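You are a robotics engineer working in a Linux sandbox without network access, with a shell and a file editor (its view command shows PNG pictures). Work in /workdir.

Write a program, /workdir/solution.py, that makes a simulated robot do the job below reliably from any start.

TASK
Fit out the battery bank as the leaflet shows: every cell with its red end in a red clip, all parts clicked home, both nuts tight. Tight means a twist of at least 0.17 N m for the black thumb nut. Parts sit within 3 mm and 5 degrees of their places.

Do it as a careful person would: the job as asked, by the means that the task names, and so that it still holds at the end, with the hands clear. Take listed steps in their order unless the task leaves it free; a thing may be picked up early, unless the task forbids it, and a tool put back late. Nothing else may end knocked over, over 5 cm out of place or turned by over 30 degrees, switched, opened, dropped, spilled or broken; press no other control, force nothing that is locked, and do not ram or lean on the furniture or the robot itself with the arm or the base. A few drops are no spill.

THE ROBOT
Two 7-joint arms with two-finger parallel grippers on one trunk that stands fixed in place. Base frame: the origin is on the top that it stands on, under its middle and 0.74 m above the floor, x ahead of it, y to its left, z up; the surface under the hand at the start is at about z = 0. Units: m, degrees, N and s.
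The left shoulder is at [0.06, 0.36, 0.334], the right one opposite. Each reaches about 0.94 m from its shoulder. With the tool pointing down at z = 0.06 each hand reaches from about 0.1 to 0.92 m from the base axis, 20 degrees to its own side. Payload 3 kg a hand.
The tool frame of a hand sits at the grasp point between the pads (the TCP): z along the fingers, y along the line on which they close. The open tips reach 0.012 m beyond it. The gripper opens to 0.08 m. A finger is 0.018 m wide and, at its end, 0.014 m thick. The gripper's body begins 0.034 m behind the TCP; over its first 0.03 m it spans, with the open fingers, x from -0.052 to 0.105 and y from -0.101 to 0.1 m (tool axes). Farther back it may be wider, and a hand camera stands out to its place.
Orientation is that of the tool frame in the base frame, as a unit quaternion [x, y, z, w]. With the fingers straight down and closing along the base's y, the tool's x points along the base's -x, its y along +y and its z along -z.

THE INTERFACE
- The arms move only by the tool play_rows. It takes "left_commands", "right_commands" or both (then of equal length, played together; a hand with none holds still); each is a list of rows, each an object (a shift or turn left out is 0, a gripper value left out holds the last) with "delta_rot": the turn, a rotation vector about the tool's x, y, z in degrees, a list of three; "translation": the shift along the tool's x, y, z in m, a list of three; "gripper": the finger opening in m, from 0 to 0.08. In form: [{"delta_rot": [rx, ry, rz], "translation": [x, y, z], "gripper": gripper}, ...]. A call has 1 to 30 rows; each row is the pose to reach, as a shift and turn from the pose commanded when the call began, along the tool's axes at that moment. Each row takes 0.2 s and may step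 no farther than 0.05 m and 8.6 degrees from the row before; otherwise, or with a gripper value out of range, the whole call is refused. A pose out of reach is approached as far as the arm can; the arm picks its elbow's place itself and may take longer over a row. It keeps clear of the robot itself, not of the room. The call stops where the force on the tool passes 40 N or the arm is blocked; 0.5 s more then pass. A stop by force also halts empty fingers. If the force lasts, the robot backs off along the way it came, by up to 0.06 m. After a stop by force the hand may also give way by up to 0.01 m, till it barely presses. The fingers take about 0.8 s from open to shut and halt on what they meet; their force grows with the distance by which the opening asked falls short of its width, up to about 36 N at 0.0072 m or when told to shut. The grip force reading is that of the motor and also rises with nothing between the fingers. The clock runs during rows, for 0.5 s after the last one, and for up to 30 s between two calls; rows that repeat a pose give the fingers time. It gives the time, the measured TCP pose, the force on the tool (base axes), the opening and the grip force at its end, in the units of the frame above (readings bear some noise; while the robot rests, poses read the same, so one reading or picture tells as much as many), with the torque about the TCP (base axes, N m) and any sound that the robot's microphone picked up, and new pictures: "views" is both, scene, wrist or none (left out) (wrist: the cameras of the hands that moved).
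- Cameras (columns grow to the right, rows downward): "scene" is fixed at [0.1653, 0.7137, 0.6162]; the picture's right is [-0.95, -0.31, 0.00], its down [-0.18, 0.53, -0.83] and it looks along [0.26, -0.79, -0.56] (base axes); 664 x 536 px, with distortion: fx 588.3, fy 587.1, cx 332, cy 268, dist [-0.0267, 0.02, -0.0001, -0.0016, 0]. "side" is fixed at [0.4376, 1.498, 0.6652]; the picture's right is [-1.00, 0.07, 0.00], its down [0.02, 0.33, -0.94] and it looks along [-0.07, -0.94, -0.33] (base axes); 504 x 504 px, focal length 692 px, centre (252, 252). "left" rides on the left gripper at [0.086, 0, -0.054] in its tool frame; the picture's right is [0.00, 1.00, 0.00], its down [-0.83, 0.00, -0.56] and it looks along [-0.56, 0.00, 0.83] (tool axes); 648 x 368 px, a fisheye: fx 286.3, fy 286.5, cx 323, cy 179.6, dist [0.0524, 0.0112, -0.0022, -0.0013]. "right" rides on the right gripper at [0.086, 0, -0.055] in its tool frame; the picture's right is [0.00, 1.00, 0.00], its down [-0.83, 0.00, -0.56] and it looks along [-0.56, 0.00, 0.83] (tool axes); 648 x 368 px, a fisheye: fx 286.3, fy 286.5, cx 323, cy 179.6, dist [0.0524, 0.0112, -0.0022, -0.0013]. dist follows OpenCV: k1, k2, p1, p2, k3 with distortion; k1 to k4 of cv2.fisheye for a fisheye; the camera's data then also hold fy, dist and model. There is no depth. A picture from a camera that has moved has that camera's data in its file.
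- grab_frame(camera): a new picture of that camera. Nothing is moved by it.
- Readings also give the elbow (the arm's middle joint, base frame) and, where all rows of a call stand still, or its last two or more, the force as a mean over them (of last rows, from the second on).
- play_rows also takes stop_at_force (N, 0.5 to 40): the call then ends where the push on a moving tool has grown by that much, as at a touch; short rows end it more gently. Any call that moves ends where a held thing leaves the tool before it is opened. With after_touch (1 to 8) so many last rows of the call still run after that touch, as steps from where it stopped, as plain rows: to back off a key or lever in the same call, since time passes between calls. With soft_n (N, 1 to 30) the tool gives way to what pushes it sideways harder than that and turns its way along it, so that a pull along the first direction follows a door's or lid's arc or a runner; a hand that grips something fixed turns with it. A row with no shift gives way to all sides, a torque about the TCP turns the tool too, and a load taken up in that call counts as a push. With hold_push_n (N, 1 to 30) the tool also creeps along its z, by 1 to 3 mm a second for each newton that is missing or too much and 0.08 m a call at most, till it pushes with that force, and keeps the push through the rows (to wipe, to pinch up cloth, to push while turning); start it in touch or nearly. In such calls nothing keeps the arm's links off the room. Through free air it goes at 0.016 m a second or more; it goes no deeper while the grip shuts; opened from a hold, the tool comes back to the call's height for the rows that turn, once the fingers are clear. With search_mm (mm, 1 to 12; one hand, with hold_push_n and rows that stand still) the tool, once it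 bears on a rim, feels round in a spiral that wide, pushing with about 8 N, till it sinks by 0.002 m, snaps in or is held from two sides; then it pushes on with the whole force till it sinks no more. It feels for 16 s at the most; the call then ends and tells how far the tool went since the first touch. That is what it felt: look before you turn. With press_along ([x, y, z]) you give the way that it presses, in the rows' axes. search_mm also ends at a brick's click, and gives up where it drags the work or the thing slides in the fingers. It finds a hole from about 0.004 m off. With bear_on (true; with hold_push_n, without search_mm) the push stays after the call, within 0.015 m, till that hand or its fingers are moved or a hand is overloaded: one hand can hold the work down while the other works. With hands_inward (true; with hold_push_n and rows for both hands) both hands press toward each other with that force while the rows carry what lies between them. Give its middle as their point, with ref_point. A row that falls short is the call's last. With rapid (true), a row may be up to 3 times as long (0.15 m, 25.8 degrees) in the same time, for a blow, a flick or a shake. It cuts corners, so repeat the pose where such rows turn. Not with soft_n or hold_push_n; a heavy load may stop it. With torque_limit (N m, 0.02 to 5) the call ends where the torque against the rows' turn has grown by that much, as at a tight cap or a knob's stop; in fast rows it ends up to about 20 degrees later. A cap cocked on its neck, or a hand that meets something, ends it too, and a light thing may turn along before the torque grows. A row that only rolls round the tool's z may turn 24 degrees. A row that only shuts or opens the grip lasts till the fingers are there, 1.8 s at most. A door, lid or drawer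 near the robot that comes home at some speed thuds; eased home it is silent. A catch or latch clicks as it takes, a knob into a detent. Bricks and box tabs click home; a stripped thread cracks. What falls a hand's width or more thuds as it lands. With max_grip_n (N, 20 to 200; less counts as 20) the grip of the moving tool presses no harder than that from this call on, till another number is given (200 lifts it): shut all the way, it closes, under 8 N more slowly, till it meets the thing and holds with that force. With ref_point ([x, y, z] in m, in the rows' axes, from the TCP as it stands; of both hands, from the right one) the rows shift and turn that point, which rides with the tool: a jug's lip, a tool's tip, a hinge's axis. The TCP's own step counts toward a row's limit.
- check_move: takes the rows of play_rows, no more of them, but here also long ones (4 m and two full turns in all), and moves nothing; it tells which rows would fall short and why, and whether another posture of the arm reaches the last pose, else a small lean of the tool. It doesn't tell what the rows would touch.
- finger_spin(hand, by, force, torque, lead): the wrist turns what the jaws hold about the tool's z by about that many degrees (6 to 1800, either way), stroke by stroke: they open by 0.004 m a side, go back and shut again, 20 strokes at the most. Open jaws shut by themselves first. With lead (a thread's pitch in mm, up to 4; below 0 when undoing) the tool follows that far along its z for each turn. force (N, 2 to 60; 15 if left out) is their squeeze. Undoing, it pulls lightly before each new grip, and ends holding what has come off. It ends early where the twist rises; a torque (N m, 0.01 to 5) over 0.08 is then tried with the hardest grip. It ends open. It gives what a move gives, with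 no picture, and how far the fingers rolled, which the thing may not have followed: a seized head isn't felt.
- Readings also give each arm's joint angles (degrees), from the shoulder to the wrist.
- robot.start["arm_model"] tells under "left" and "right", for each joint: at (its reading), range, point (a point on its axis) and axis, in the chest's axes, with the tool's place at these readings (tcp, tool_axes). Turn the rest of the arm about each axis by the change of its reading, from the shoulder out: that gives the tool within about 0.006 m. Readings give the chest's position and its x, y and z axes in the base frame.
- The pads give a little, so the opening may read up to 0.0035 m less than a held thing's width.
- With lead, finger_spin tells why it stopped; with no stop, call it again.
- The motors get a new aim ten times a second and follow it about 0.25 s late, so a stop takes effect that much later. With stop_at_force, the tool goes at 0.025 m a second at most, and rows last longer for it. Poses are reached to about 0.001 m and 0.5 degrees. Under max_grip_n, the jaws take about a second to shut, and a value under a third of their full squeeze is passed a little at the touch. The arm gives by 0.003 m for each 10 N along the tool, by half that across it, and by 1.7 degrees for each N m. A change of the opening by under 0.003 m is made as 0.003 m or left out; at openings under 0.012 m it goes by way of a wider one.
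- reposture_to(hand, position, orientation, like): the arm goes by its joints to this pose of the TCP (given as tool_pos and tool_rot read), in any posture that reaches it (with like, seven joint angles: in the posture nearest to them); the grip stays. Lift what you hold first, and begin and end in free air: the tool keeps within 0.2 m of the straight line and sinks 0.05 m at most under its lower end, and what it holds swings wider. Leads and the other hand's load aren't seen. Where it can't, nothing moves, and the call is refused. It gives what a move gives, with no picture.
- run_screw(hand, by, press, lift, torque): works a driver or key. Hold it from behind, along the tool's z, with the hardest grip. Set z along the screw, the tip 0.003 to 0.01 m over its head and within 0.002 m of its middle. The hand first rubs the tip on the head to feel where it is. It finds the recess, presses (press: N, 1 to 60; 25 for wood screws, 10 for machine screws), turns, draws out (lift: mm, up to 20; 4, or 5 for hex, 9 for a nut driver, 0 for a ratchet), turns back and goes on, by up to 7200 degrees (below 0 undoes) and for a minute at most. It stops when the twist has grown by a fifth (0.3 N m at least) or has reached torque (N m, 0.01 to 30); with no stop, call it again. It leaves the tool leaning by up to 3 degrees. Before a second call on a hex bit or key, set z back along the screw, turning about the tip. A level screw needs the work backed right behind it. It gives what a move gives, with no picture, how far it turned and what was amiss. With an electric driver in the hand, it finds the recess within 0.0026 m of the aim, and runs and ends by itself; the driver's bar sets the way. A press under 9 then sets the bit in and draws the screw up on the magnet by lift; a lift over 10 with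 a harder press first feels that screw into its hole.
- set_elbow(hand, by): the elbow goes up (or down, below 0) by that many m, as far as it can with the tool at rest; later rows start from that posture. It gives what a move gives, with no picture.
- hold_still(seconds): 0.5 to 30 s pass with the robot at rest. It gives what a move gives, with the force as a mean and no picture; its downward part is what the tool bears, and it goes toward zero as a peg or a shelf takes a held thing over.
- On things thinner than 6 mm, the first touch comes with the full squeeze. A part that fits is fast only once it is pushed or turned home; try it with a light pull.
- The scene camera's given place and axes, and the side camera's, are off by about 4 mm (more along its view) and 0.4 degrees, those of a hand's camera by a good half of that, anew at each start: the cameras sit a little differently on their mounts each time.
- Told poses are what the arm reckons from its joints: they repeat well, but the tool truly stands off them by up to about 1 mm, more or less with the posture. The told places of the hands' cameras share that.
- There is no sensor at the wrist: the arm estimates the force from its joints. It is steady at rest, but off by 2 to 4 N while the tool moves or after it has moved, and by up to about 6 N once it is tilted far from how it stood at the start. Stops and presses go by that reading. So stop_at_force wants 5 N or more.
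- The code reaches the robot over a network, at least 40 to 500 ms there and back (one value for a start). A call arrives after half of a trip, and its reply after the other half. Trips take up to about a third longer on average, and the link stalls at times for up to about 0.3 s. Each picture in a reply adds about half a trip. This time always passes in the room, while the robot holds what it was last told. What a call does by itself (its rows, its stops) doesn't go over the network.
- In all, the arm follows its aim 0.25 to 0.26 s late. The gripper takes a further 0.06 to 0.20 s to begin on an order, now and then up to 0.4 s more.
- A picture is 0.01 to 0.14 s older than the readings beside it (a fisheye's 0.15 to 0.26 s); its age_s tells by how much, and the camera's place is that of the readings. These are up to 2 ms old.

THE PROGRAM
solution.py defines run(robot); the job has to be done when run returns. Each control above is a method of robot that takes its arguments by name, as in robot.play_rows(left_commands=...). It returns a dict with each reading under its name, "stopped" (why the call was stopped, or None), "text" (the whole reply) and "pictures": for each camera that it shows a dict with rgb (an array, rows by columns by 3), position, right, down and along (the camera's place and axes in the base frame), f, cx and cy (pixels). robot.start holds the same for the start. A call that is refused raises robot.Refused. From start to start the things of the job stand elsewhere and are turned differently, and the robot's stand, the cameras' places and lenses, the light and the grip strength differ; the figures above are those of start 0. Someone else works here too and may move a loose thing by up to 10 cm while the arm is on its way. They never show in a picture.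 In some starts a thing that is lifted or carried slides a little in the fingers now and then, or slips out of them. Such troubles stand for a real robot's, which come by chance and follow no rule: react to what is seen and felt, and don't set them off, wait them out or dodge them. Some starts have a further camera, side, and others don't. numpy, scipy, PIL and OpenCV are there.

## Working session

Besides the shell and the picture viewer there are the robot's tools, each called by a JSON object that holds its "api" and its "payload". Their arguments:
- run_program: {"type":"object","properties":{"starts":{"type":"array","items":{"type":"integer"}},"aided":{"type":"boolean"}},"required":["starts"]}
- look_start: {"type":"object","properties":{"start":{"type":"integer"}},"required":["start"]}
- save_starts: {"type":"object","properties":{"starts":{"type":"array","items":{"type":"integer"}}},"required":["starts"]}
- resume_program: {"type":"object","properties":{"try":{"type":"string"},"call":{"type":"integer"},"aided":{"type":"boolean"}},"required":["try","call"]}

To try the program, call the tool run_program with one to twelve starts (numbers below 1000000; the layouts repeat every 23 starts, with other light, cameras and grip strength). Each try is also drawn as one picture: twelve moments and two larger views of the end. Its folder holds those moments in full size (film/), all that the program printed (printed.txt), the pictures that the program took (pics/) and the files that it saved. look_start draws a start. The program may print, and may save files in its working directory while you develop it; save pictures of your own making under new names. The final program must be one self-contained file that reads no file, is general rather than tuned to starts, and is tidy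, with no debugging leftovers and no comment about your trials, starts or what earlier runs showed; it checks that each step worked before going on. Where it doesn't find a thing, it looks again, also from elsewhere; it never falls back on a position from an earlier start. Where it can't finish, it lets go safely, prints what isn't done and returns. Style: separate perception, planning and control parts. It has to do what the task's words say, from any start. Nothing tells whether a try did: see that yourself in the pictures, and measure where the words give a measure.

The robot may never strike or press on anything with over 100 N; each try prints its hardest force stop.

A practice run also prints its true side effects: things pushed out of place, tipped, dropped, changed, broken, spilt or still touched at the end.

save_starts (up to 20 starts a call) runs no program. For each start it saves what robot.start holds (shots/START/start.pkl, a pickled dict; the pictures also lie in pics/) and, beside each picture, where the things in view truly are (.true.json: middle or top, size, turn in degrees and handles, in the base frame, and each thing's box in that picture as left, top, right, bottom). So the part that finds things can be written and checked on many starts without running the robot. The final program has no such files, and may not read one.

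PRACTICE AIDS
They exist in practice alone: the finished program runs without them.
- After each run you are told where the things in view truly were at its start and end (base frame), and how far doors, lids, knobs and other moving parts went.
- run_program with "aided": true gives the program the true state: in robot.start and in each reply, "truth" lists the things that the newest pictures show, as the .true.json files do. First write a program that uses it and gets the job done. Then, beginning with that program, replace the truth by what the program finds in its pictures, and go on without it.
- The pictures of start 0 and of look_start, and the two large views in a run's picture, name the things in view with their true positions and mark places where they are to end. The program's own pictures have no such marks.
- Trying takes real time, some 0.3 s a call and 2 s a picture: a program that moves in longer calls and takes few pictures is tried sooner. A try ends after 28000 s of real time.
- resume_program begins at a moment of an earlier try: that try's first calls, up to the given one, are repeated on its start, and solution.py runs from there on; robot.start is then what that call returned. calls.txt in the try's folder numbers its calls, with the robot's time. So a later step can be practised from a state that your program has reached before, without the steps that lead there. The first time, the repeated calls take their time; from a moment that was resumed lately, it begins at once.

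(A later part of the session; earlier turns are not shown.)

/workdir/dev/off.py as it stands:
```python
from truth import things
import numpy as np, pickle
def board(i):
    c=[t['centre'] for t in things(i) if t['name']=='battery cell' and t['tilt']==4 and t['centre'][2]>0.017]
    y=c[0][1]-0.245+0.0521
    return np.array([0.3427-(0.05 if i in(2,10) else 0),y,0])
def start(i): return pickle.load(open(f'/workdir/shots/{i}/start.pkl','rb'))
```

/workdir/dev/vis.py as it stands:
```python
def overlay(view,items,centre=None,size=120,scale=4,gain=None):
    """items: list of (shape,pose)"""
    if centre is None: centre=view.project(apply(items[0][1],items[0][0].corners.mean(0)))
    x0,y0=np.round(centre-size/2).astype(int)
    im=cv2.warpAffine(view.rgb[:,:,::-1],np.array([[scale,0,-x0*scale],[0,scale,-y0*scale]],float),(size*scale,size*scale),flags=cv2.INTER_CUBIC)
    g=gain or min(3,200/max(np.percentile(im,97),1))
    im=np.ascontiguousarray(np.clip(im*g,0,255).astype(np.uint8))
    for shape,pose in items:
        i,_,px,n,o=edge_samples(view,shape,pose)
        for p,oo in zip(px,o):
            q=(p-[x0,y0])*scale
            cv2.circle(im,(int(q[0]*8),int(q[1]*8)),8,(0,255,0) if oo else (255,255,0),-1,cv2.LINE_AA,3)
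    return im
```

```bash
cd /workdir; cat src/50_control.py src/52_crew.py src/54_finding.py src/60_job.py
```

```text
# ======================================================================================
# Control: one arm
# ======================================================================================

class Trouble(Exception):
    """A step did not go as it should."""


def as_list(values):
    return [float(v) for v in values]


class Arm:
    """One arm with its hand and camera. Poses are in the frame that both arms share."""

    def __init__(self, robot, hand):
        self.robot, self.hand = robot, hand
        self.model = ArmModel(robot.start, hand)
        self.offset, self.correction = np.zeros(3), np.eye(4)
        self.part = self.hold = None
        self.sounds = ""
        self.read(robot.start)
        self.mount = inv(self.told) @ View(robot.start["pictures"][hand]).told

    def read(self, reply, aim=None):
        """Takes in a reply. The arm stands off the pose that it aims at only while it presses on something."""
        hand = self.hand
        self.told = frame(reply[hand + "_tool_pos"], Rotation.from_quat(reply[hand + "_tool_rot"]).as_matrix())
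        self.joints, self.width = np.array(reply[hand + "_joint angles"]), reply[hand + "_width"]
        self.force, self.stopped = np.array(reply[hand + "_ft_force"]), reply.get("stopped")
        self.sounds += str(reply.get("heard") or "")
        self.aim = aim if aim is not None and not self.stopped and np.linalg.norm(self.force) > 5 else self.told
        return reply

    @property
    def pose(self):
        return moved(self.told, self.offset)

    @property
    def load(self):
        """The boxes of the hand and of what it holds, in the tool frame."""
        return loaded(self.part, self.hold.grasp, self.width) if self.part else hand_boxes(self.width)

    def grips(self, width):
        """Whether the shut fingers are as far apart as a thing of this width keeps them."""
        return -0.004 < self.width - width < 0.002

    def hop(self, joints):
        """Goes to a posture by the joints; tells whether the robot took the order."""
        aim = moved(self.model.tool(joints), -self.offset)
        try:
            self.read(self.robot.reposture_to(hand=self.hand, position=as_list(aim[:3, 3]), like=as_list(joints),
                                              orientation=as_list(Rotation.from_matrix(aim[:3, :3]).as_quat())))
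        except self.robot.Refused:
            return False
        return True

    def play(self, steps, opening=None, **options):
        """Plays rows given as twists from the present aim; tells why they were stopped, if they were."""
        rows = [{"translation": as_list(step[:3]), "delta_rot": as_list(np.degrees(step[3:]))} for step in steps]
        if opening is not None:
            rows[0]["gripper"] = float(opening)
        aim = None if "hold_push_n" in options else self.aim @ twist(steps[-1])
        self.read(self.robot.play_rows(**{self.hand + "_commands": rows}, **options), aim)
        return self.stopped

    def line(self, *legs, **options):
        """Moves the tool along straight legs, each a pose and a speed (m/s); tells why it stopped short, if it did."""
        poses = [self.aim]
        for tool, speed in legs:
            start, step = poses[-1], untwist(inv(poses[-1]) @ moved(tool, -self.offset))
            count = int(max(np.linalg.norm(step[:3]) / (0.2 * speed), np.linalg.norm(step[3:]) / 0.07, 0.05) + 0.95)
            poses += [start @ twist(step * (k + 1) / count) for k in range(count)]
        for first in range(1, len(poses), 30):
            if self.play([untwist(inv(self.aim) @ pose) for pose in poses[first:first + 30]], **options):
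                break
        return self.stopped

    def grip(self, opening):
        self.play([np.zeros(6)], opening)

    def feel_for_hole(self, reach, push):
        """Bears straight down and feels round in a spiral till what the hand holds sinks in."""
        self.play([np.zeros(6)] * 3, hold_push_n=push, search_mm=reach / MM, press_along=as_list(-self.told[2, :3]))

    def spin(self, degrees, torque, pitch):
        """Turns what the jaws hold along a thread; returns how far the fingers rolled."""
        reply = self.robot.finger_spin(hand=self.hand, by=degrees, force=15, torque=torque, lead=np.sign(degrees) * pitch / MM)
        return self.read(reply).get("fingers rolled", 0)

    def look(self):
        view = View(self.robot.grab_frame(camera=self.hand)["pictures"][self.hand], self.hand)
        view.place(self.correction, self.offset)
        return view


# ======================================================================================
# Control: both arms over the bench
# ======================================================================================

class Crew:
    """Moves the two arms, one at a time, clear of each other and of what stands on the bench."""

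    def __init__(self, robot):
        self.arms = {hand: Arm(robot, hand) for hand in HANDS}
        self.models = {hand: arm.model for hand, arm in self.arms.items()}
        self.feet = POLE + [b for model in self.models.values() for b in foot_boxes(model)]
        self.bench = None
        self.random = np.random.default_rng(1)

    def other(self, arm):
        return self.arms[OTHER[arm.hand]]

    def space(self, arm, other_joints=None):
        """The room for free moves; they pass over the height of any loose part, seen or not."""
        other, bench = self.other(arm), self.bench
        boxes = bench.obstacles() + [box_mm(bench.board, *WORK_AREA, (0, TALLEST_PART))] if bench else []
        return Space(arm.model, boxes).beside(other.model, other.joints if other_joints is None else other_joints, other.load)

    def travel(self, arm, goal):
        """Takes an arm through free air to a posture."""
        space = self.space(arm)
        for attempt in range(8):
            router = Router(space, arm.load, arm.joints, goal, self.random)
            hops = router.route(straight=attempt < 2)
            if hops is None and attempt > 0:
                break
            for hop in hops or ():
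                if not router.clear(arm.joints, hop) or not arm.hop(hop):
                    break
                if arm.stopped:
                    raise Trouble(f"the {arm.hand} arm was stopped on its way: {arm.stopped}")
                if hop is hops[-1]:
                    return
        raise Trouble(f"the {arm.hand} arm has no way to where it is needed")

    def park(self, arm):
        if np.abs(arm.joints - READY)[:6].max() > 4:
            self.travel(arm, np.r_[READY[:6], np.clip(arm.joints[6], -45, 45)])

    def look_at(self, target, distance, rise, earlier=(), hands=HANDS):
        """Takes a picture of a spot from a new side, with whichever hand gets there best."""
        for _ in range(3):
            options = []
            for arm in (self.arms[hand] for hand in hands):
                cost, posture = viewpoint(self.space(arm, READY), arm.mount, arm.load, arm.joints, target, distance, rise,
                                          [view.pose for view in earlier], self.random)
                if posture is not None:
                    options.append((cost + 0.45 * effort(np.r_[self.other(arm).joints[:6], 0], READY), posture, arm))
            if options:
                _, posture, arm = min(options, key=lambda option: option[0])
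                with contextlib.suppress(Trouble):
                    self.park(self.other(arm))
                    self.travel(arm, posture)
                    return self.look(arm)
        return None

    def look(self, arm):
        """A picture from where the hand is, with what is known to stand in its way."""
        view = arm.look()
        view.hands = [b for a in self.arms.values() for b in placed(hand_boxes(a.width), a.pose[None])[0]]
        view.balls = np.concatenate([np.c_[a.model.forward(a.joints)[1][0], ArmModel.RADIUS][ArmModel.LINK < (7 if a is arm else 8)]
                                     for a in self.arms.values()])
        if self.bench:
            self.bench.furnish(view)
        return view


# ======================================================================================
# Control: looking for things
# ======================================================================================

class Finder:
    """Takes the hand cameras to where the bench wants looking at."""

    LOOKOUT = np.array([18.0, -33, 0, 126, 0, 121, 10])
    # Spots round the board (its frame, mm) from over which the whole bench is seen.
    SURVEY = [(-170, 150), (170, 130), (-190, -150), (160, -180), (-120, -440), (170, -440)]

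    def __init__(self, crew):
        self.crew = crew

    @property
    def bench(self):
        return self.crew.bench

    def look_at(self, spot, distance, rise, earlier=(), hands=HANDS):
        """A list of one picture of the bench round a spot, or an empty one if no camera gets there."""
        view = self.crew.look_at(np.r_[spot[:2], max(spot[2] + 0.022, 0.045)], distance, rise, earlier, hands)
        return [view] if view else []

    def take_bearings(self):
        """Finds the board and the leaflet, learns how the cameras sit, and takes stock of the parts."""
        crew, views = self.crew, []
        for arm in crew.arms.values():
            crew.park(arm)
        for swing in (0, 25, -35, 0):
            for arm in crew.arms.values():
                if swing:
                    crew.park(crew.other(arm))
                crew.travel(arm, self.LOOKOUT + swing * np.eye(7)[0])
                views.append(crew.look(arm))
            board = find_board(views)
            if board is not None and self.calibrate_on(board, views):
                break
        else:
            raise Trouble("the board is nowhere to be seen")
        self.bench.spot_leaflet(views)
        for x, y in self.SURVEY:
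            views += self.look_at(apply(self.bench.board, (x * MM, y * MM, 0)), 0.27, 78)
        self.bench.spot_leaflet(views)
        for view in views:
            self.bench.take_in(view)
        self.bench.take_stock()

    def calibrate_on(self, board, views):
        """Adds pictures of the board's marks to the views and sets both arms right by them; tells whether that worked."""
        crew = self.crew
        crew.bench, close = Bench(board, crew.feet), []
        for hand in HANDS:
            own = []
            for distance, rise in ((0.26, 75), (0.17, 62), (0.17, 62), (0.17, 62)):
                own += self.look_at(board[:3, 3], distance, rise, own, (hand,))
            close += own
        board, hands, counts = calibrate(views + close, board, {hand: arm.mount for hand, arm in crew.arms.items()})
        views += close
        if min(counts.values()) < 12:
            return False
        self.bench.board = board
        for hand, arm in crew.arms.items():
            arm.correction, arm.offset = hands[hand]
        for view in views:
            view.place(*hands[view.hand])
        return True

    def inspect(self, thing):
        """Looks at a loose thing from close by till it is plain how it lies; returns it as now known, or None."""
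        bench, views, found = self.bench, [], None
        for count in range(1, 6):
            for view in self.look_at(thing.spot, 0.13, 55, views):
                bench.take_in(view)
                views.append(view)
                if count > 1 and not shows(view, found or thing):
                    views, found = [view], None
            if views and (count >= thing.kind.looks or count == 1):
                found = bench.identify(thing.kind.colour, (found or thing).spot, views[-3:], True)
                if not found or (len(views) >= found.kind.looks and found.lead > 100):
                    break
        bench.loose.remove(thing)
        if not found:
            self.look_round(thing.spot)
            return None
        bench.loose = [other for other in bench.loose if other not in bench.clashes(found)] + [found]
        bench.review(found, views[-3:])
        return found

    def look_round(self, spot):
        """Takes stock anew round a spot where things have changed."""
        bench, views = self.bench, []
        bench.forget(spot, 0.13)
        for _ in range(2):
            for view in self.look_at(spot, 0.24, 76, views):
                bench.take_in(view)
                views.append(view)
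        bench.take_stock(region=bench.around(spot, 0.16))

    def find(self, kind):
        """A loose part of this kind, seen from close by."""
        bench, sweeps = self.bench, 0
        for _ in range(60):
            likely = [thing for thing in bench.loose
                      if thing.kind is kind or (thing.kind.colour == kind.colour and not thing.inspected)]
            if likely:
                thing = self.inspect(max(likely, key=lambda t: (t.kind is kind, t.credence)))
                if thing and thing.kind is kind:
                    return thing
                continue
            spot, want = bench.least_known(kind.colour)
            if want < 0.08:
                if sweeps == 2:
                    break
                sweeps += 1
                bench.forget(spot, np.inf)
            for view in self.look_at(spot, 0.24 - 0.03 * sweeps, 76 - 12 * sweeps):
                bench.take_in(view)
            bench.take_stock([kind.colour])
        raise Trouble(f"no {kind.name} is to be found")


# ======================================================================================
# The job
# ======================================================================================

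def run(robot):
    crew = Crew(robot)
    finder = Finder(crew)
    done = 0
    try:
        finder.take_bearings()
        for kind, place in STEPS:
            Fitter(crew, finder, kind, crew.bench.board @ frame(np.array(place) * MM)).see_through()
            done += 1
    except Trouble as trouble:
        print(f"Stopped: {trouble}. Not done: " + ", ".join(kind.name for kind, _ in STEPS[done:]))
    for arm in crew.arms.values():
        with contextlib.suppress(Trouble):
            crew.park(arm)
```

```bash
cd /workdir; cat src/56_handling.py src/58_fitting.py dev/probe.py dev/pb.sh dev/head.py
```

```text
# ======================================================================================
# Control: taking, passing on and setting down parts
# ======================================================================================

# Speeds of the tool (m/s): near things, and where it may touch them.
NEAR, CREEP = 0.06, 0.009
# The push (N) that tells of a touch.
TOUCH = 7


class Handler:
    """Carries out holds on one kind of part."""

    def __init__(self, crew, kind, place):
        self.crew, self.bench, self.kind, self.place = crew, crew.bench, kind, place
        self.barred = set()

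    def planner(self, without=None):
        joints = {hand: arm.joints for hand, arm in self.crew.arms.items()}
        return Planner(self.crew.models, self.bench.obstacles(without), joints, self.kind, self.place, self.barred)

    @contextlib.contextmanager
    def trying(self, hold):
        """A hold that gives trouble is not planned again."""
        try:
            yield self.crew.arms[hold.hand]
        except Trouble:
            self.barred.add(hold.family)
            raise

    def come_to(self, hold, posture, alone=True):
        with self.trying(hold) as arm:
            if alone:
                self.crew.park(self.crew.other(arm))
            if not arm.part and abs(arm.width - hold.opening) > 0.0015:
                arm.grip(hold.opening)
            self.crew.travel(arm, posture)
        return arm

    def last_look(self, arm, thing):
        """Where a thing is as this arm reckons, from just before it."""
        view = self.crew.look(arm)
        if not shows(view, thing):
            raise Trouble(f"the {thing.kind.name} is no longer where it was")
        near = near_pose(thing.pose, [0.0007] * 3 + [0.02] * 3)
        return refine([view], thing.kind.shape, thing.pose, (3, 2, 1.5, 1.5), near)[0]

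    def close_on(self, hold, pose):
        """Goes in round a part at this pose and shuts the fingers; backs out again if that fails."""
        tool = pose @ hold.grasp
        with self.trying(hold) as arm:
            arm.line((moved(tool, hold.way * 0.8), NEAR), (moved(tool, hold.way * 0.1), NEAR), (tool, 2 * CREEP), stop_at_force=TOUCH + 1)
            short = (inv(tool) @ arm.pose)[:3, 3]
            if np.linalg.norm(short) < 0.002:
                arm.grip(0.0)
                if arm.grips(hold.width):
                    arm.part, arm.hold = self.kind, Hold(arm.hand, hold.grasp @ shift(short[0], 0, short[2]), hold.width)
                    return arm
                arm.grip(hold.opening)
            arm.line((moved(tool, hold.way), NEAR))
            raise Trouble(f"the {arm.hand} hand got no hold of the {self.kind.name}")

    def let_go(self, arm, hold):
        """Opens the fingers and backs away by the way of the hold."""
        arm.grip(hold.opening)
        arm.part = arm.hold = None
        arm.line((moved(arm.pose, hold.way * 0.3), NEAR / 2), (moved(arm.pose, hold.way), NEAR))

    def check_hold(self, arm):
        """Looks how the part lies in the hand now; returns its pose."""
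        if not arm.grips(arm.hold.width):
            raise Trouble(f"the {self.kind.name} has slipped out of the {arm.hand} hand")
        view = self.crew.look(arm)
        pose = fit_held(self.kind, view, arm.pose, arm.hold.grasp, self.crew.random)
        arm.hold = Hold(arm.hand, inv(pose) @ arm.pose, arm.hold.width)
        return pose

    def pick(self, thing, hold):
        arm = self.come_to(hold, hold.path[0])
        pose = self.last_look(arm, thing)
        self.bench.forget(thing.spot, self.kind.radius + 0.015)
        self.close_on(hold, pose)
        self.bench.loose.remove(thing)
        arm.line((moved(arm.pose, hold.way * 0.25), NEAR / 2), (moved(arm.pose, hold.way), NEAR))

    def pass_on(self, giving, taking):
        """Hands the part over, unless it turns out to have slid so far that the holds no longer fit."""
        giver = self.come_to(giving, giving.path[-1])
        pose = self.check_hold(giver)
        distance, angle = gap(pose @ taking.grasp, taking.tool)
        if distance > 0.003 or angle > 5:
            return
        taker = self.come_to(taking, taking.path[0], alone=False)
        if not giver.grips(giver.hold.width):
            raise Trouble(f"the {self.kind.name} has slipped out of the {giver.hand} hand")
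        self.close_on(taking, self.last_look(taker, Thing(self.kind, pose)))
        self.let_go(giver, giving)

    def set_down(self, arm):
        """Puts what a hand holds on an open part of the bench."""
        hold = rest_for(self.planner(), arm.hold, self.crew.random)
        if not hold:
            raise Trouble(f"there is no room to put the {self.kind.name} down")
        self.come_to(hold, hold.path[0])
        arm.line((moved(hold.tool, EZ * 0.008), NEAR), (hold.tool, CREEP), stop_at_force=TOUCH)
        self.bench.loose.append(Thing(self.kind, arm.pose @ inv(arm.hold.grasp)))
        self.let_go(arm, hold)

    def touch(self, thing, hold):
        """Sets the shut fingertips on top of a thing."""
        arm = self.come_to(hold, hold.path[0])
        tool = moved(hold.tool, (self.last_look(arm, thing) - thing.pose)[:3, 3])
        with self.trying(hold):
            arm.line((moved(tool, EZ * 0.004), NEAR), (moved(tool, -EZ * 0.006), CREEP), stop_at_force=TOUCH - 1)
            if not arm.stopped or arm.pose[2, 3] > tool[2, 3] + 0.003:
                arm.line((hold.hover, NEAR))
                raise Trouble(f"the {arm.hand} hand did not come to rest on the {self.kind.name}")
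        return arm

    def drag(self, thing, hold):
        """Draws a part over the bench under the fingertips."""
        arm = self.touch(thing, hold)
        stroke = hold.stroke[-2][:3, 3] - hold.tool[:3, 3]
        start = arm.pose
        pressed = moved(start, -EZ * 0.0025)
        arm.line((pressed, CREEP))
        arm.line((moved(pressed, stroke), 0.025), stop_at_force=14)
        went = (arm.pose - start)[:3, 3] * [1, 1, 0]
        arm.line((moved(start, went + EZ * 0.006), NEAR / 2), (moved(start, went + hold.way), NEAR))
        self.bench.forget(thing.spot + went / 2, np.linalg.norm(went) / 2 + self.kind.radius + 0.015)
        thing.pose = moved(thing.pose, went)


# ======================================================================================
# Control: putting parts in their places
# ======================================================================================

# How far above its place a part first meets its clips, its studs or its socket (m).
LEAD_IN = {CELL: 0.012, COVER: 0.018, NUT: 0.015}
PIN_LENGTH = 0.010
FIRM_PUSH = 24
# The nuts' thread, the twist that they are given (N m) and the least turn that runs one down (degrees).
PITCH, TIGHT, RUN_DOWN = 0.001, 0.25, 1500


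class Fitter(Handler):
    """Sees one step of the leaflet through."""

    def __init__(self, crew, finder, kind, place):
        super().__init__(crew, kind, place)
        self.finder = finder

    def holder(self):
        return next((arm for arm in self.crew.arms.values() if arm.part), None)

    def fetch(self):
        """Finds the part and picks it up, after drawing it into the open if need be."""
        for _ in range(5):
            thing = self.finder.find(self.kind)
            planner = self.planner(thing)
            holds, _ = planner.plan(planner.picks(thing.pose))
            if holds:
                return self.pick(thing, holds[0])
            hold = drag_of(planner, thing)
            if not hold:
                break
            self.drag(thing, hold)
        self.barred.clear()
        raise Trouble(f"no hand gets at the {self.kind.name}")

    def deliver(self):
        """Brings the part from the hand that holds it to its place."""
        for _ in range(7):
            arm = self.holder()
            holds, meeting = self.planner().plan([arm.hold])
            if not holds:
                break
            if meeting:
                self.pass_on(*meeting)
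            elif self.seat(holds[-1]):
                return
        self.set_down(self.holder())
        raise Trouble(f"the {self.kind.name} could not be brought to its place as it was held")

    def seat(self, hold):
        """Puts the part in its place, unless it turns out to have slid so far that the hold no longer fits."""
        arm = self.come_to(hold, hold.path[0])
        self.check_hold(arm)
        tool = hold.tool @ inv(hold.grasp) @ arm.hold.grasp
        distance, angle = gap(tool, hold.tool)
        if distance > 0.003 or angle > 5:
            return False
        arm.sounds = ""
        if not self.enter(arm, tool):
            arm.line((moved(tool, hold.way), NEAR / 2))
            raise Trouble(f"the {self.kind.name} did not find its way in")
        if self.kind is NUT:
            self.screw_down(arm)
        elif self.kind is not COVER:
            self.push_home(arm, tool)
        self.let_go(arm, hold)
        self.confirm(arm)
        return True

    def enter(self, arm, tool):
        """Lowers the part into its clips, over its studs or into its socket; tells whether it went in."""
        lead = LEAD_IN.get(self.kind, PIN_LENGTH)
        arm.line((moved(tool, EZ * 0.034), NEAR), (moved(tool, EZ * (lead + 0.003)), NEAR), stop_at_force=TOUCH + 1)
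        if arm.stopped:
            return False
        arm.line((moved(tool, -EZ * 0.002), CREEP), stop_at_force=TOUCH + 1)
        if self.kind is not CELL and (arm.pose - tool)[2, 3] > lead - 0.003:
            arm.feel_for_hole(0.004, 10)
        return self.kind is CELL or (arm.pose - tool)[2, 3] < lead - 0.003

    def push_home(self, arm, tool):
        for push in (FIRM_PUSH, FIRM_PUSH + 8):
            if not arm.sounds:
                arm.line((moved(arm.pose, -EZ * ((arm.pose - tool)[2, 3] + 0.014)), CREEP), stop_at_force=push)
        if not arm.stopped:
            arm.line((arm.pose, NEAR))

    def screw_down(self, arm):
        turned = 0
        for _ in range(4):
            turned += arm.spin(1800, TIGHT, PITCH)
            if arm.stopped:
                break

    def confirm(self, arm):
        """Checks by eye that the part is in its place."""
        view = self.crew.look(arm)
        pose = refine([view], self.kind.shape, self.place, (4, 3, 2, 1.5), near_pose(self.place, [0.002] * 3 + [0.05] * 3))[0]
        self.seen = pose
        self.bench.seated.append(Thing(self.kind, self.place))

    def recover(self):
        """After trouble: notes what has left the hands, and lifts them off the work."""
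        for arm in self.crew.arms.values():
            if arm.part and not arm.grips(arm.hold.width):
                arm.part = arm.hold = None
                self.bench.forget(arm.pose[:3, 3], np.inf)
            if arm.pose[2, 3] < 0.06:
                arm.line((moved(arm.pose, EZ * 0.04), NEAR / 2))

    def see_through(self):
        for attempt in range(8):
            try:
                if not self.holder():
                    self.fetch()
                return self.deliver()
            except Trouble as trouble:
                print(f"{self.kind.name}: {trouble}")
                self.recover()
        raise Trouble(f"the {self.kind.name} could not be put in its place")


# ---- practice tracer ----
import sys, traceback
np.set_printoptions(precision=1, suppress=True, linewidth=200)
_LOG=open('log.txt','w',buffering=1); _S=dict(n=0,t=0,truth=[],crew=None,pics=0); _REC=[]; _VIEWS={}
def log(*a): print(*a,file=_LOG)
def _B(p):
    b=_S['crew'].bench; return (apply(inv(b.board),p) if b else np.array(p))*1000
class _Proxy:
    def __init__(s,r): s.r=r; s.start=r.start; s.Refused=r.Refused
    def __getattr__(s,name):
        f=getattr(s.r,name)
        def g(**k):
            h=k.get('hand') or k.get('camera') or ('left' if 'left_commands' in k else 'right')
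            try: r=f(**k)
            except s.Refused as e:
                _S['n']+=1; log('  #%d REFUSED'%_S['n'],name,h,e,np.round(k.get('like',[]))); raise
            _S['n']+=1
            if name=='grab_frame': _S['truth']=r.get('truth',[]); _S['pics']+=1; return r
            _S['t']=r['time']
            o={a:b for a,b in k.items() if a in('stop_at_force','hold_push_n','search_mm','by')}
            rows=k.get(h+'_commands')
            if rows: o['n']=len(rows); o['d']=np.array(rows[-1]['translation'])*1000; 
            if rows and 'gripper' in rows[0]: o={'grip':round(rows[0]['gripper']*1000,1)}
            x={a:b for a,b in r.items() if not a.startswith(('left_','right_','chest','stops so')) and a not in('text','pictures','truth','time') and b}
            if name!='grab_frame' or x: log('  #%d %.0f'%(_S['n'],r['time']),name[:4],h[0],o or '','p',_B(r[h+'_tool_pos']),'f',np.array(r[h+'_ft_force']),'w %.1f'%(r[h+'_width']*1000),np.round(r[h+'_joint angles']).astype(int) if name[:4]=='repo' else '',x or '')
            return r
        return g
def _wrap(owner,name,after):
    f=owner[name] if isinstance(owner,dict) else getattr(owner,name)
    def g(*a,**k):
        t=time.process_time(); r=f(*a,**k); after(r,time.process_time()-t,*a); return r
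    if isinstance(owner,dict): owner[name]=g
    else: setattr(owner,name,g)
_NAMES={'cell':'battery cell','cover':'cell cover','nut':'black thumb nut'}
def _err(kind,pose):
    lo=np.min([s.low for s in kind.shape.solids],0); hi=np.max([s.high for s in kind.shape.solids],0); c=apply(pose,(lo+hi)/2)
    m=[t for t in _S['truth'] if t['name']==_NAMES.get(kind.name,kind.name)]
    if not m: return ''
    t=min(m,key=lambda t:np.linalg.norm(c-t['centre']))
    return 'err %s tilt %.0f/%d'%((c-t['centre'])*1000,np.degrees(np.arccos(np.clip(pose[2,2],-1,1))),t['tilt'])
def _tw(T): return untwist(T)*[1000,1000,1000,57.3,57.3,57.3]
def _look(v,t,crew,arm):
    v.call=_S['n']; _VIEWS[v.call]=v_meta=dict(hand=v.hand,pose=v.pose,told=v.told,hands=np.float32(v.hands),balls=np.float32(v.balls),boxes=np.float32(v.boxes),tones=v.tones,tool=arm.pose,truth=_S['truth'])
_wrap(Crew,'look',_look)
def _insp(r,t,f,thing):
    log('inspect',thing.kind.name,_B(thing.spot),'->',r and '%s %s cr %.2f lead %.0f %s'%(r.kind.name,_B(r.spot),r.credence,r.lead,_err(r.kind,r.pose)),'%.1fs'%t,'view',max(_VIEWS))
_wrap(Finder,'inspect',_insp)
def _ident(r,t,b,colour,spot,views,thorough):
    if thorough: _REC.append(('identify',colour,spot,[v.call for v in views],r and (r.kind.name,r.pose)))
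_wrap(Bench,'identify',_ident)
def _held(r,t,kind,view,tool,grasp,rnd):
    _REC.append(('held',kind.name,view.call,tool,grasp,r)); log('held',kind.name,'view',view.call,_tw(inv(tool)@r@grasp),'cr %.2f'%credence(kind,[view],r),_err(kind,r),'%.1fs'%t)
_wrap(globals(),'fit_held',_held)
def _last(r,t,h,arm,thing):
    _REC.append(('last',thing.kind.name,max(_VIEWS),thing.pose,r)); log('last look',thing.kind.name,'view',max(_VIEWS),(r-thing.pose)[:3,3]*1000,'%.1f deg'%gap(r,thing.pose)[1],_err(thing.kind,r))
_wrap(Handler,'last_look',_last)
def _plan(r,t,p,starts):
    log('plan',p.kind.name,len(starts),r[0] and [(h.hand[0],round(h.width*1000),h.opening and round(h.opening*1000),h.tool is not None and round(float(lean_of(h.tool)))) for h in r[0]],'%.1fs'%t)
_wrap(Planner,'plan',_plan)
def _drag(r,t,p,thing): log('drag',r and (r.hand,lean_of(r.tool).round(),(r.stroke[-2]-r.tool)[:3,3]*1000),'%.1fs'%t)
_wrap(globals(),'drag_of',_drag)
def _conf(r,t,f,arm):
    _REC.append(('seen',f.kind.name,max(_VIEWS),f.place,f.seen)); log('confirm',f.kind.name,'view',max(_VIEWS),_tw(inv(f.place)@f.seen),_err(f.kind,f.place),arm.sounds)
_wrap(Fitter,'confirm',_conf)
def _state(tag):
    c=_S['crew']; b=c.bench
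    _REC.append(('state',tag,_S['n'],dict(board=b.board,leaflet=b.leaflet,cal={h:(a.correction,a.offset,a.mount) for h,a in c.arms.items()},joints={h:a.joints for h,a in c.arms.items()},
        loose=[(t.kind.name,t.pose,t.credence,t.inspected) for t in b.loose],seated=[(t.kind.name,t.pose) for t in b.seated])))
    pickle.dump((_VIEWS,_REC),open('rec.pkl','wb'))
def _bear(r,t,f):
    log('bearings',f.bench.board[:3,3]*1000,'%.0fs'%t,[(x.kind.name,tuple(_B(x.spot).round().astype(int).tolist()),round(float(x.credence),1)) for x in f.bench.loose])
_wrap(Finder,'take_bearings',_bear)
_init=Crew.__init__
def _ci(s,r): _S['crew']=s; _init(s,r)
Crew.__init__=_ci
_see=Fitter.see_through; _OUT=[]
def _st(f):
    k=_S['step']=_S.get('step',-1)+1
    if k not in DO: return
    log('=== step',k,f.kind.name,'call',_S['n'],'t %.0f'%_S['t']); _state(k); t0=_S['t']
    try: _see(f)
    except Trouble as e:
        if not GO_ON: raise
        print(e); _OUT.append('%d:FAIL'%k)
        for a in f.crew.arms.values():
            if a.part: a.grip(0.06); a.part=a.hold=None
    else: _OUT.append('%d:%.0f'%(k,_S['t']-t0))
Fitter.see_through=_st
_rec=Fitter.recover
def _rc(f): log('TROUBLE',sys.exc_info()[1]); _state('trouble'); _rec(f)
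Fitter.recover=_rc
_run=run
def run(robot):
    try: _run(_Proxy(robot))
    except Exception: traceback.print_exc(limit=-3,file=sys.stdout); log(traceback.format_exc())
    if _S['crew'].bench: _state('end')
    print(' '.join(_OUT),'| t %.0f pics %d cpu %.0f'%(_S['t'],_S['pics'],time.process_time()))
#!/bin/bash
# pb.sh "DO-expression" GO_ON : practice build with tracer
cd /workdir; (cat dev/head.py src/[1-8]*.py; echo; echo "DO=list(${1:-range(18)}); GO_ON=${2:-0}"; cat dev/probe.py $3) > solution.py; python -m pyflakes solution.py 2>/dev/null | head; python -c "import solution"
import numpy as np, cv2, itertools, pickle, time
from scipy.ndimage import gaussian_filter1d
from scipy.optimize import least_squares
from scipy.spatial import KDTree
from scipy.spatial.transform import Rotation
import functools
import copy
import contextlib
```

View /workdir/start0/pics/000_scene.png

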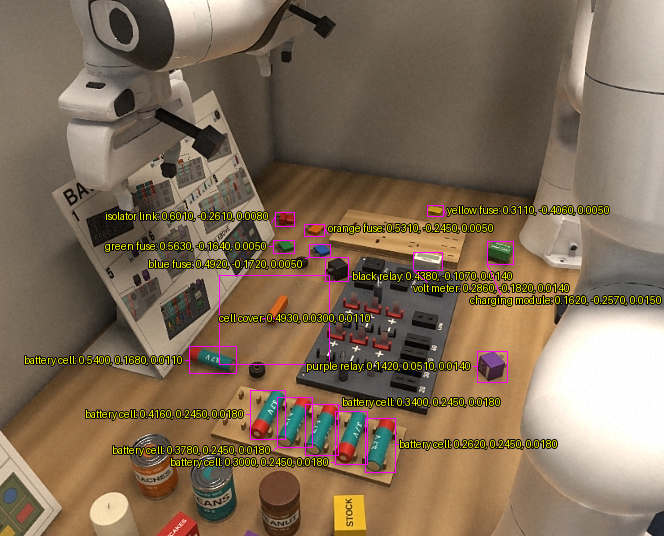

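```bash
cd /workdir; cat src/40_kinematics.py | sed -n 1,50p; cat dev/ld.py dev/feas.py; ls runs | tail -8; ls runs/017*; cat dev/rv.py
```

```text
# ======================================================================================
# Planning: the arm and its clearance
# ======================================================================================

def spin(axis, angles):
    """Rotation matrices about the x (0) or z (2) axis for an array of angles in degrees."""
    a = np.radians(angles)
    i, j = (axis + 1) % 3, (axis + 2) % 3
    R = np.zeros(np.shape(a) + (3, 3))
    R[..., axis, axis] = 1
    R[..., i, i] = R[..., j, j] = np.cos(a)
    R[..., j, i] = np.sin(a)
    R[..., i, j] = -R[..., j, i]
    return R


class ArmModel:
    """Kinematics and bulk of one arm. The left arm is the mirror image of the right one."""

    # Per joint: offset, twist and rise (modified Denavit-Hartenberg), sign and zero of the reading.
    JOINTS = ((0, 0, 0, 1, 0), (0, -90, 0, 1, 0), (0, 90, 0.316, 1, 0), (0.0825, 90, 0, -1, 0),
              (-0.0825, -90, 0.384, 1, 0), (0, 90, 0, -1, 180), (0.088, 90, 0, 1, 45))
    TOOL = shift(z=0.207) @ turn(EZ, 135)
    # Balls that enclose the links: link, x, y, z, radius (mm). Link 0 is the foot.
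    BALLS = np.array([
        (0, 3, 0, -287, 69), (0, 3, 0, -245, 69), (0, 4, 0, -217, 67), (0, -70, 0, -290, 72),
        (1, 0, 0, -180, 62), (1, 0, 0, -135, 62), (1, 0, -22, -95, 60), (1, 0, -50, -50, 58),
        (1, 0, -72, 0, 59), (1, 0, -25, 0, 60),
        (2, 0, 0, 25, 60), (2, 0, 0, 72, 59), (2, 0, -50, 50, 58), (2, 0, -95, 22, 60),
        (2, 0, -135, 0, 60), (2, 0, -178, 0, 60),
        (3, 0, 0, -100, 60), (3, 10, 10, -58, 60), (3, 48, 38, -25, 58), (3, 82, 58, 0, 57),
        (3, 82, 20, 0, 58),
        (4, 0, 0, 20, 58), (4, 0, 0, 58, 57), (4, -35, 25, 38, 58), (4, -72, 58, 10, 60),
        (4, -82, 100, 0, 60),
        (5, 0, 0, -240, 58), (5, 0, 12, -200, 58), (5, 0, 50, -160, 44), (5, 0, 75, -122, 36),
        (5, 0, 87, -85, 34), (5, 0, 88, -48, 40), (5, 0, 82, 0, 50), (5, 0, 40, 0, 52),
        (6, 0, 0, 0, 52), (6, 45, 10, 5, 52), (6, 88, 42, 0, 50), (6, 88, 0, 0, 50),
        (6, 88, -35, 0, 48),
        (7, 0, 0, 75, 48), (7, 45, 45, 85, 34)], float)
    LINK = BALLS[:, 0].astype(int)
    RADIUS = BALLS[:, 4] * MM

    def __init__(self, start, hand):
        model = start["arm_model"][hand]
        self.limits = np.array(model["range"], float)
        self.shoulder = np.array(start["chest position"]) + model["point"][0]
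        self.mirror = np.array([1.0, -1.0 if hand == "left" else 1.0, 1.0])

    def forward(self, joints):
        """Tool frames (n, 4, 4) and ball centres (n, m, 3) for rows of joint angles."""
import glob,sys
sys.path.insert(0,'/workdir/dev')
exec(open('/workdir/dev/head.py').read())
for _f in sorted(glob.glob('/workdir/src/[1-8]*.py')): exec(compile(open(_f).read(),_f,'exec'))
from off import board as true_board, start as load_start
from truth import things
from mont import mont
from pk import load as loadpic, bgr
np.set_printoptions(precision=4,suppress=True,linewidth=200)
def data(i):
    return pickle.load(open(sorted(glob.glob(f'/workdir/runs/*_start{i}/data.pkl'))[-1],'rb'))
def raw_views(i):
    d=data(i); out=[]
    for v in d['views']:
        V=View(v['picture']); V.hand=v['hand']; V.tag=v['tag']; V.joints=v['joints']; out.append(V)
    return d,out
def cal_views(i):
    d,vs=raw_views(i); board,hands=pickle.load(open(f'/workdir/dev/cal/{i}.pkl','rb'))
    for V in vs: V.pose=moved(V.told@hands[V.hand][0],hands[V.hand][1])
    return d,vs,board
KINDS={k.name:k for k,_ in STEPS}; KINDS.update({'battery cell':CELL,'cell cover':COVER,'black thumb nut':NUT})
_M={h:ArmModel(load_start(0),h) for h in HANDS}
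def dress(V,B,leaf=None):
    boxes=BOARD.boxes(B); tones=[GREY]*len(boxes)
    f=FITTINGS.boxes(B); boxes+=f; tones+=[WOODEN]*len(f)
    f=[box_mm(B,*z) for z in KEEP_OUT]+POLE+foot_boxes(_M['left'])+foot_boxes(_M['right'])
    if leaf is not None: f+=surroundings(B,leaf)[-1:]
    balls=[]
    for h,(q,w,T) in V.joints.items():
        f+=list(placed(hand_boxes(w+0),T[None])[0]); balls.append(np.c_[_M[h].forward(q)[1][0],ArmModel.RADIUS][:-2 if h==V.hand else None])
    V.boxes=np.array(boxes+f); V.tones=np.array(tones+[MOTLEY]*len(f)); V.balls=np.concatenate(balls); V.cache={}
    return V
def true_centre(kind,pose):
    lo=np.min([s.low for s in kind.shape.solids],0); hi=np.max([s.high for s in kind.shape.solids],0)
    return apply(pose,(lo+hi)/2)

def bench_boxes(b,l): return BOARD.boxes(b)+FITTINGS.boxes(b)+surroundings(b,l)
def dress2(V,bench):
    boxes,tones=bench.scenery(); f=[]; balls=[]
    for h,(q,w,T) in V.joints.items():
        f+=list(placed(hand_boxes(w+0),T[None])[0]); balls.append(np.c_[_M[h].forward(q)[1][0],ArmModel.RADIUS][:-2 if h==V.hand else None])
    V.boxes=np.array(boxes+f); V.tones=np.array(tones+[GREY]*len(f)); V.balls=np.concatenate(balls); V.cache={}
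    return V
def make_bench(i,B):
    bench=Bench(B,POLE+foot_boxes(_M['left'])+foot_boxes(_M['right'])); bench.leaflet=pickle.load(open(f'/workdir/dev/cal/l{i}.pkl','rb')); return bench
from ld import *
def world(i):
    B=pickle.load(open(f'cal/{i}.pkl','rb'))[0]; bench=make_bench(i,B); P=pickle.load(open(f'cal/p{i}.pkl','rb'))
    for n,T in P.items(): bench.loose.append(Thing(KINDS[n],T))
    S=pickle.load(open(f'cal/s{i}.pkl','rb'))
    for t in data(i)['truth']:
        k=KINDS[t['name']]; c=np.array(t['centre']); a=np.radians(t['yaw']); d=np.array([np.cos(a),np.sin(a),0])
        if k is COVER: bench.loose.append(Thing(k,aimed(c*[1,1,0],EZ,d)))
        if k is CELL:
            m=[T for n,T,cr in S if n=='cell' and np.linalg.norm(T[:3,3]-c)<0.012]
            if m and m[0][:3,1]@d>0: d=-d
            bench.loose.append(Thing(k,aimed(c,EZ,-d+(0 if not m or abs(m[0][2,1])<0.1 else EZ*m[0][2,1]))))
    for n,T,cr in S:
        if n=='nut' and cr>0.5: bench.loose.append(Thing(NUT,frame(apply(T,NUT.middle)*[1,1,0])))
    return bench
def study(i,only=None):
    bench=world(i); out=[]; base=_M['right'].shoulder
    for kind,pl in STEPS:
        place=bench.board@shift(*np.array(pl)*MM); mine=[l for l in bench.loose if l.kind is kind]
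        t0=time.time(); res='NONE'; l=None
        for l in mine:
            P=Planner(_M,bench.obstacles(l),{h:READY for h in HANDS},kind,place)
            pk=P.picks(l.pose); holds,meet=P.plan(pk)
            if holds: res=''.join(h.hand[0] for h in (holds if meet else holds[:1]))+'%d/%d'%(lean_of(holds[0].tool),lean_of(holds[-1].tool)); break
        else:
          if mine:
            res='<%d'%(np.linalg.norm((l.spot-base)[:2])*1000)
            for n in range(3):
                P=Planner(_M,bench.obstacles(l),{h:READY for h in HANDS},kind,place); d=drag_of(P,l)
                if not d: res+=' XXX(p%d @%s)'%(len(pk),(apply(inv(bench.board),l.spot)[:2]*1000).round().astype(int)); break
                st=(d.stroke[-2]-d.tool)[:3,3]; l.pose=moved(l.pose,st); res+=' %s%d:%d'%(d.hand[0],lean_of(d.tool),np.linalg.norm(st)*1000)
                P=Planner(_M,bench.obstacles(l),{h:READY for h in HANDS},kind,place); holds,meet=P.plan(P.picks(l.pose))
                if holds: break
            else: res+=' XXX'
            res+='>'
        bench.loose=[x for x in bench.loose if x is not l]; bench.seated.append(Thing(kind,place))
        if res[0]=='<' or res=='NONE' or len(res.rstrip('0123456789/'))>2 or time.time()-t0>5: out.append('%s:%s%s'%(kind.name[:2]+kind.name.split()[-1][:1],res,'[%.0f]'%(time.time()-t0) if time.time()-t0>5 else ''))
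    print(i,' '.join(out),flush=True)
from ld import _M
if __name__=='__main__':
    for i in map(int,sys.argv[1:]): study(i)
015_start6
016_start0
016_start10
016_start16
016_start6
017_start16
018_start14
018_start9
calls.txt
film
film.png
log.txt
pics
printed.txt
rec.pkl
solution.py
from ld import *
from ld import _M
import json,os
exec(open('/workdir/dev/vis.py').read())
class Run:
    def __init__(s,name):
        s.dir=glob.glob(f'/workdir/runs/{name}')[0]; s.meta,s.rec=pickle.load(open(s.dir+'/rec.pkl','rb'))
        files=sorted(f for f in os.listdir(s.dir+'/pics') if f.endswith('.png') and not f.startswith('000_'))
        s.files=dict(zip(sorted(s.meta),sorted(files,key=lambda f:int(f.split('_')[0]))))
    def view(s,n):
        m=s.meta[n]; f=s.dir+'/pics/'+s.files[n]; p=json.load(open(f[:-4]+'.json')); p['rgb']=cv2.imread(f)[:,:,::-1]
        V=View(p,m['hand']); assert np.abs(V.told-m['told']).max()<2e-3,(n,f)
        V.pose=m['pose']; V.hands=list(np.float64(m['hands'])); V.balls=np.float64(m['balls']); V.boxes=np.float64(m['boxes']); V.tones=m['tones']; V.tool=m['tool']; V.truth=m['truth']; V.call=n
        return V
    def state(s,call):
        return [r[3] for r in s.rec if r[0]=='state' and r[2]<=call][-1]
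    def bench(s,call):
        st=s.state(call); b=Bench(st['board'],POLE+foot_boxes(_M['left'])+foot_boxes(_M['right'])); b.leaflet=st['leaflet']
        b.loose=[Thing(KINDS[n],T,c,0,i) for n,T,c,i in st['loose']]; b.seated=[Thing(KINDS[n],T) for n,T in st['seated']]; return b
```

```bash
cd /workdir; cat dev/v7.py; cat dev/v6.py; sed -n 50,118p src/40_kinematics.py
```

```text
from rv import *
R=Run('017_start16'); ims=[];L=[]
HOLES={'fuse':[(-8.5,0,11.5,5.2),(8.5,0,11.5,5.2)],'relay':[(4,-8,10,5),(4,8,10,5),(-8,0,5,10)],'link':[(-8,0,7.5,7.5),(8,0,7.5,7.5)],'meter':[(4,-11,7.5,16),(-4,11,7.7,7.7)],'module':[(4,9,7.5,15.5),(-4,-9,7.5,7.5)]}
for r in R.rec:
    if r[0]=='held' and r[2] in (308,343,372,424,533,549,762,810):
        _,n,call,tool,grasp,pose=r; k=KINDS[n]; V=R.view(call); b=R.bench(call); _,(x,y),(a,c)=[s for s in SOCKETS if s[0] is k][0]
        S=Shape([block((0,0,-6),(a,c,12))]+prints(0,*HOLES[n.split()[1]]),spacing=1); P=b.board@shift(x*MM,y*MM,0.027)
        V.boxes=np.array([bb for t in b.seated for bb in t.boxes()]+V.hands+k.shape.boxes(pose))
        p=refine([V],S,P,(4,3,2,1.5,1.5),near_pose(P,[0.001,0.001,0.0005,0.002,0.002,0.005]),slacks=[1e-5])[0]
        print(call,n,((p-P)[:3,3]*1000).round(1),len(support([V],S,p)),support([V],S,p).mean().round(2))
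        ims.append(overlay(V,[(S,p)],size=130,scale=3,gain=3)); L.append(call)
mont(ims,'../view/a.png',cols=4,labels=L)
from rv import *
R=Run('017_start16'); rnd=np.random.default_rng(0); ims=[];L=[]
def err(k,p,V):
    c=true_centre(k,p); t=min([t for t in V.truth if KINDS.get(t['name']) is k],key=lambda t:np.linalg.norm(c-t['centre']))
    return 'err %s %.0f/%d'%(((c-t['centre'])*1000).round(1),np.degrees(np.arccos(p[2,2])),t['tilt'])
def redo(V,own,w):
    H=np.array(V.hands).reshape(2,-1,5,3); out=[]
    for h,b in zip(HANDS,H):
        T=frame(b[0,3]+b[0,2]*0.047,b[0,:3].T); wd=2*abs(apply(inv(T),b[5,3])[1])-0.014
        out+=list(placed(hand_boxes(w+0.005 if own and h==V.hand else wd,False),T[None])[0])
    V.boxes=np.r_[V.boxes[:-len(out)],out]; return V
for i,r in enumerate(R.rec):
    if r[0]=='held':
        _,n,call,tool,grasp,pose=r; k=KINDS[n]; w=np.abs(grasp[:3,1])@k.shape.solids[-1 if 0 else 0].size
        V=redo(R.view(call),1,w); t0=time.time()
        (p,),s=fit_held(k,[V],tool,grasp,rnd); line='%d %s %s %s s %.2f'%(call,n[:6],(untwist(inv(tool)@p@grasp)*[1000,1000,1000,57,57,57]).round(1)[[0,1,2,4]],err(k,p,V),s)
        nx=R.rec[i+1]
        if nx[0]=='last' and nx[2]<call+8:
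            W=redo(R.view(nx[2]),0,0); (p,p2),s=fit_held(k,[V,W],tool,grasp,rnd); line+=' || %s s %.2f apart %s'%(err(k,p,W),s,((p2-p)[:3,3]*1000).round(1))
            ims.append(overlay(W,[(k.shape,p2)],size=170,scale=2)); L.append(nx[2])
        ims.append(overlay(V,[(k.shape,p)],size=170,scale=2)); L.append(call)
        print(line,'%.1fs'%(time.time()-t0))
mont(ims,'../view/a.png',cols=6,labels=L)
        """Tool frames (n, 4, 4) and ball centres (n, m, 3) for rows of joint angles."""
        joints = np.atleast_2d(joints)
        R = np.tile(np.eye(3), (len(joints), 1, 1))
        p = np.zeros((len(joints), 3))
        links = [(R, p)]
        for i, (offset, lean, rise, sign, zero) in enumerate(self.JOINTS):
            R = R @ spin(0, lean)
            p = p + R @ np.array([offset, 0, rise])
            R = R @ spin(2, sign * joints[:, i] + zero)
            links.append((R, p))
        balls = np.stack([links[k][1] + links[k][0] @ (ball[1:4] * MM)
                          for k, ball in zip(self.LINK, self.BALLS)], 1)
        tools = np.tile(np.eye(4), (len(joints), 1, 1))
        tools[:, :3, :3] = R @ self.TOOL[:3, :3] * np.outer(self.mirror, self.mirror)
        tools[:, :3, 3] = (p + R @ self.TOOL[:3, 3]) * self.mirror + self.shoulder
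        return tools, balls * self.mirror + self.shoulder

    def tool(self, joints):
        return self.forward(joints)[0][0]

    def spare(self, joints):
        """Degrees left to the nearest joint limit."""
        return np.minimum(joints - self.limits[:, 0], self.limits[:, 1] - joints).min(-1)

    def postures(self, tool, step=3.0, spare=3.0):
        """All postures that reach a tool frame, solved in closed form for a range of wrist rolls."""
        mirrored = frame((tool[:3, 3] - self.shoulder) * self.mirror,
                         tool[:3, :3] * np.outer(self.mirror, self.mirror)) @ inv(self.TOOL)
        q7 = np.arange(self.limits[6, 0] + spare, self.limits[6, 1] - spare, step)
        R = mirrored[:3, :3] @ spin(2, -(q7 + 45))
        wrist = mirrored[:3, 3] - self.JOINTS[6][0] * R[:, :, 0]
        R6 = R @ spin(0, -90)
        upper, lower = complex(-0.0825, -0.316), complex(-0.0825, 0.384)
        cosine = (abs(upper) ** 2 + abs(lower) ** 2 - (wrist ** 2).sum(1)) / (2 * abs(upper * lower))
        q4 = np.degrees(np.angle(lower / upper) % (2 * np.pi) - np.arccos(np.clip(cosine, -1, 1)))
        back = upper * np.exp(1j * np.radians(q4)) - lower
        seen = -np.einsum("nij,ni->nj", R6, wrist)
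        sine = seen[:, 2] / (back.real + 1e-12)
        good = np.tile((abs(cosine) < 1) & (abs(sine) < 1), 2)
        q5 = np.degrees(np.arcsin(np.clip(sine, -1, 1)))
        q5 = np.r_[q5, 180 - q5][good]
        q4, q7, back, seen, R6 = (np.concatenate([v, v])[good] for v in (q4, q7, back, seen, R6))
        t6 = np.degrees(np.arctan2(back.imag, back.real * np.cos(np.radians(q5)))
                        - np.arctan2(seen[:, 1], seen[:, 0]))
        R3 = R6 @ spin(2, -t6) @ spin(0, -90) @ spin(2, -q5) @ spin(0, 90) @ spin(2, q4) @ spin(0, -90)
        q1 = np.degrees(np.arctan2(R3[:, 1, 2], R3[:, 0, 2]))
        q2 = np.degrees(np.arccos(np.clip(R3[:, 2, 2], -1, 1)))
        q3 = np.degrees(np.arctan2(R3[:, 2, 1], -R3[:, 2, 0]))
        joints = np.r_[np.c_[q1, q2, q3, q4, q5, 180 - t6, q7],
                       np.c_[q1 + 180, -q2, q3 + 180, q4, q5, 180 - t6, q7]]
        joints = (joints - self.limits[:, 0]) % 360 + self.limits[:, 0]
        return joints[self.spare(joints) >= spare]

    def follow(self, joints, tools):
        """The joints along a row of tool frames, moving as little as can be; None if they run out."""
        path = []
        for tool in tools:
            for _ in range(6):
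                frames = self.forward(joints + np.r_[np.zeros((1, 7)), np.eye(7) * 0.01])[0]
                error = untwist(inv(frames[0]) @ tool)
                if np.abs(error).max() < 3e-4:
                    break
                steps = inv(frames[0]) @ frames[1:]
                jacobian = np.c_[steps[:, :3, 3], steps[:, 2, 1], steps[:, 0, 2], steps[:, 1, 0]].T / 0.01
                joints = joints + np.clip(np.linalg.lstsq(jacobian, error, rcond=None)[0], -15, 15)
            else:
                return None
            path.append(joints)
        return np.array(path) if self.spare(np.array(path)).min() > 1.0 else None
```

```bash
cd /workdir; grep -h "stopped" runs/01[67]*/log.txt | sed -e "s/.*'stopped': //" | cut -c1-110 | sed -e 's/[0-9.]\+/N/g' | sort | uniq -c; grep -h TROUBLE runs/01[67]*/log.txt | sort | uniq -c; grep -h "heard" runs/0*/log.txt | sed -e "s/.*'heard': //" | cut -c1-40 | sort | uniq -c; ls -d runs/*
```

```text
      2 "stopped in row N (left hand): the force on the tool changed by as much as was asked; the commanded pose now 
     11 "stopped in row N (left hand): the force on the tool changed by as much as was asked; the commanded pose now l
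      6 "stopped in row N (right hand): the force on the tool changed by as much as was asked; the commanded pose now 
      1 'stopped in row N (right hand): it sank and bears again, or is held from two sides; the commanded pose is now 
      3 'stopped in row N (right hand): the force on the tool passed its limit at N N (the readings are from after th
      1 TROUBLE no hand gets at the orange fuse
      1 TROUBLE the green fuse could not be brought to its place as it was held
      5 TROUBLE the green fuse did not find its way in
      6 TROUBLE the left arm has no way to where it is needed
     12 TROUBLE the right arm has no way to where it is needed
      1 TROUBLE the right hand did not come to rest on the orange fuse
      1 'snap', 'stopped in row 10 (left hand)':
      1 'snap', 'stopped in row 11 (left hand)':
      1 'snap', 'stopped in row 5 (right hand)':
      1 'snap', 'stopped in row 7 (right hand)':
runs/003_start10
runs/004_start0
runs/005_start0
runs/006_start0
runs/007_start0
runs/008_start0
runs/009_start0
runs/010_start0
runs/010_start1
runs/010_start2
runs/010_start3
runs/010_start4
runs/010_start5
runs/011_start0
runs/011_start3
runs/012_start0
runs/012_start10
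runs/012_start17
runs/012_start9
runs/013_start1
runs/013_start11
runs/013_start12
runs/013_start13
runs/013_start14
runs/013_start2
runs/013_start3
runs/013_start4
runs/013_start5
runs/013_start6
runs/013_start7
runs/013_start8
runs/014_start15
runs/014_start16
runs/014_start18
runs/014_start19
runs/014_start20
runs/014_start21
runs/014_start22
runs/015_start6
runs/016_start0
runs/016_start10
runs/016_start16
runs/016_start6
runs/017_start16
runs/018_start14
runs/018_start9
```

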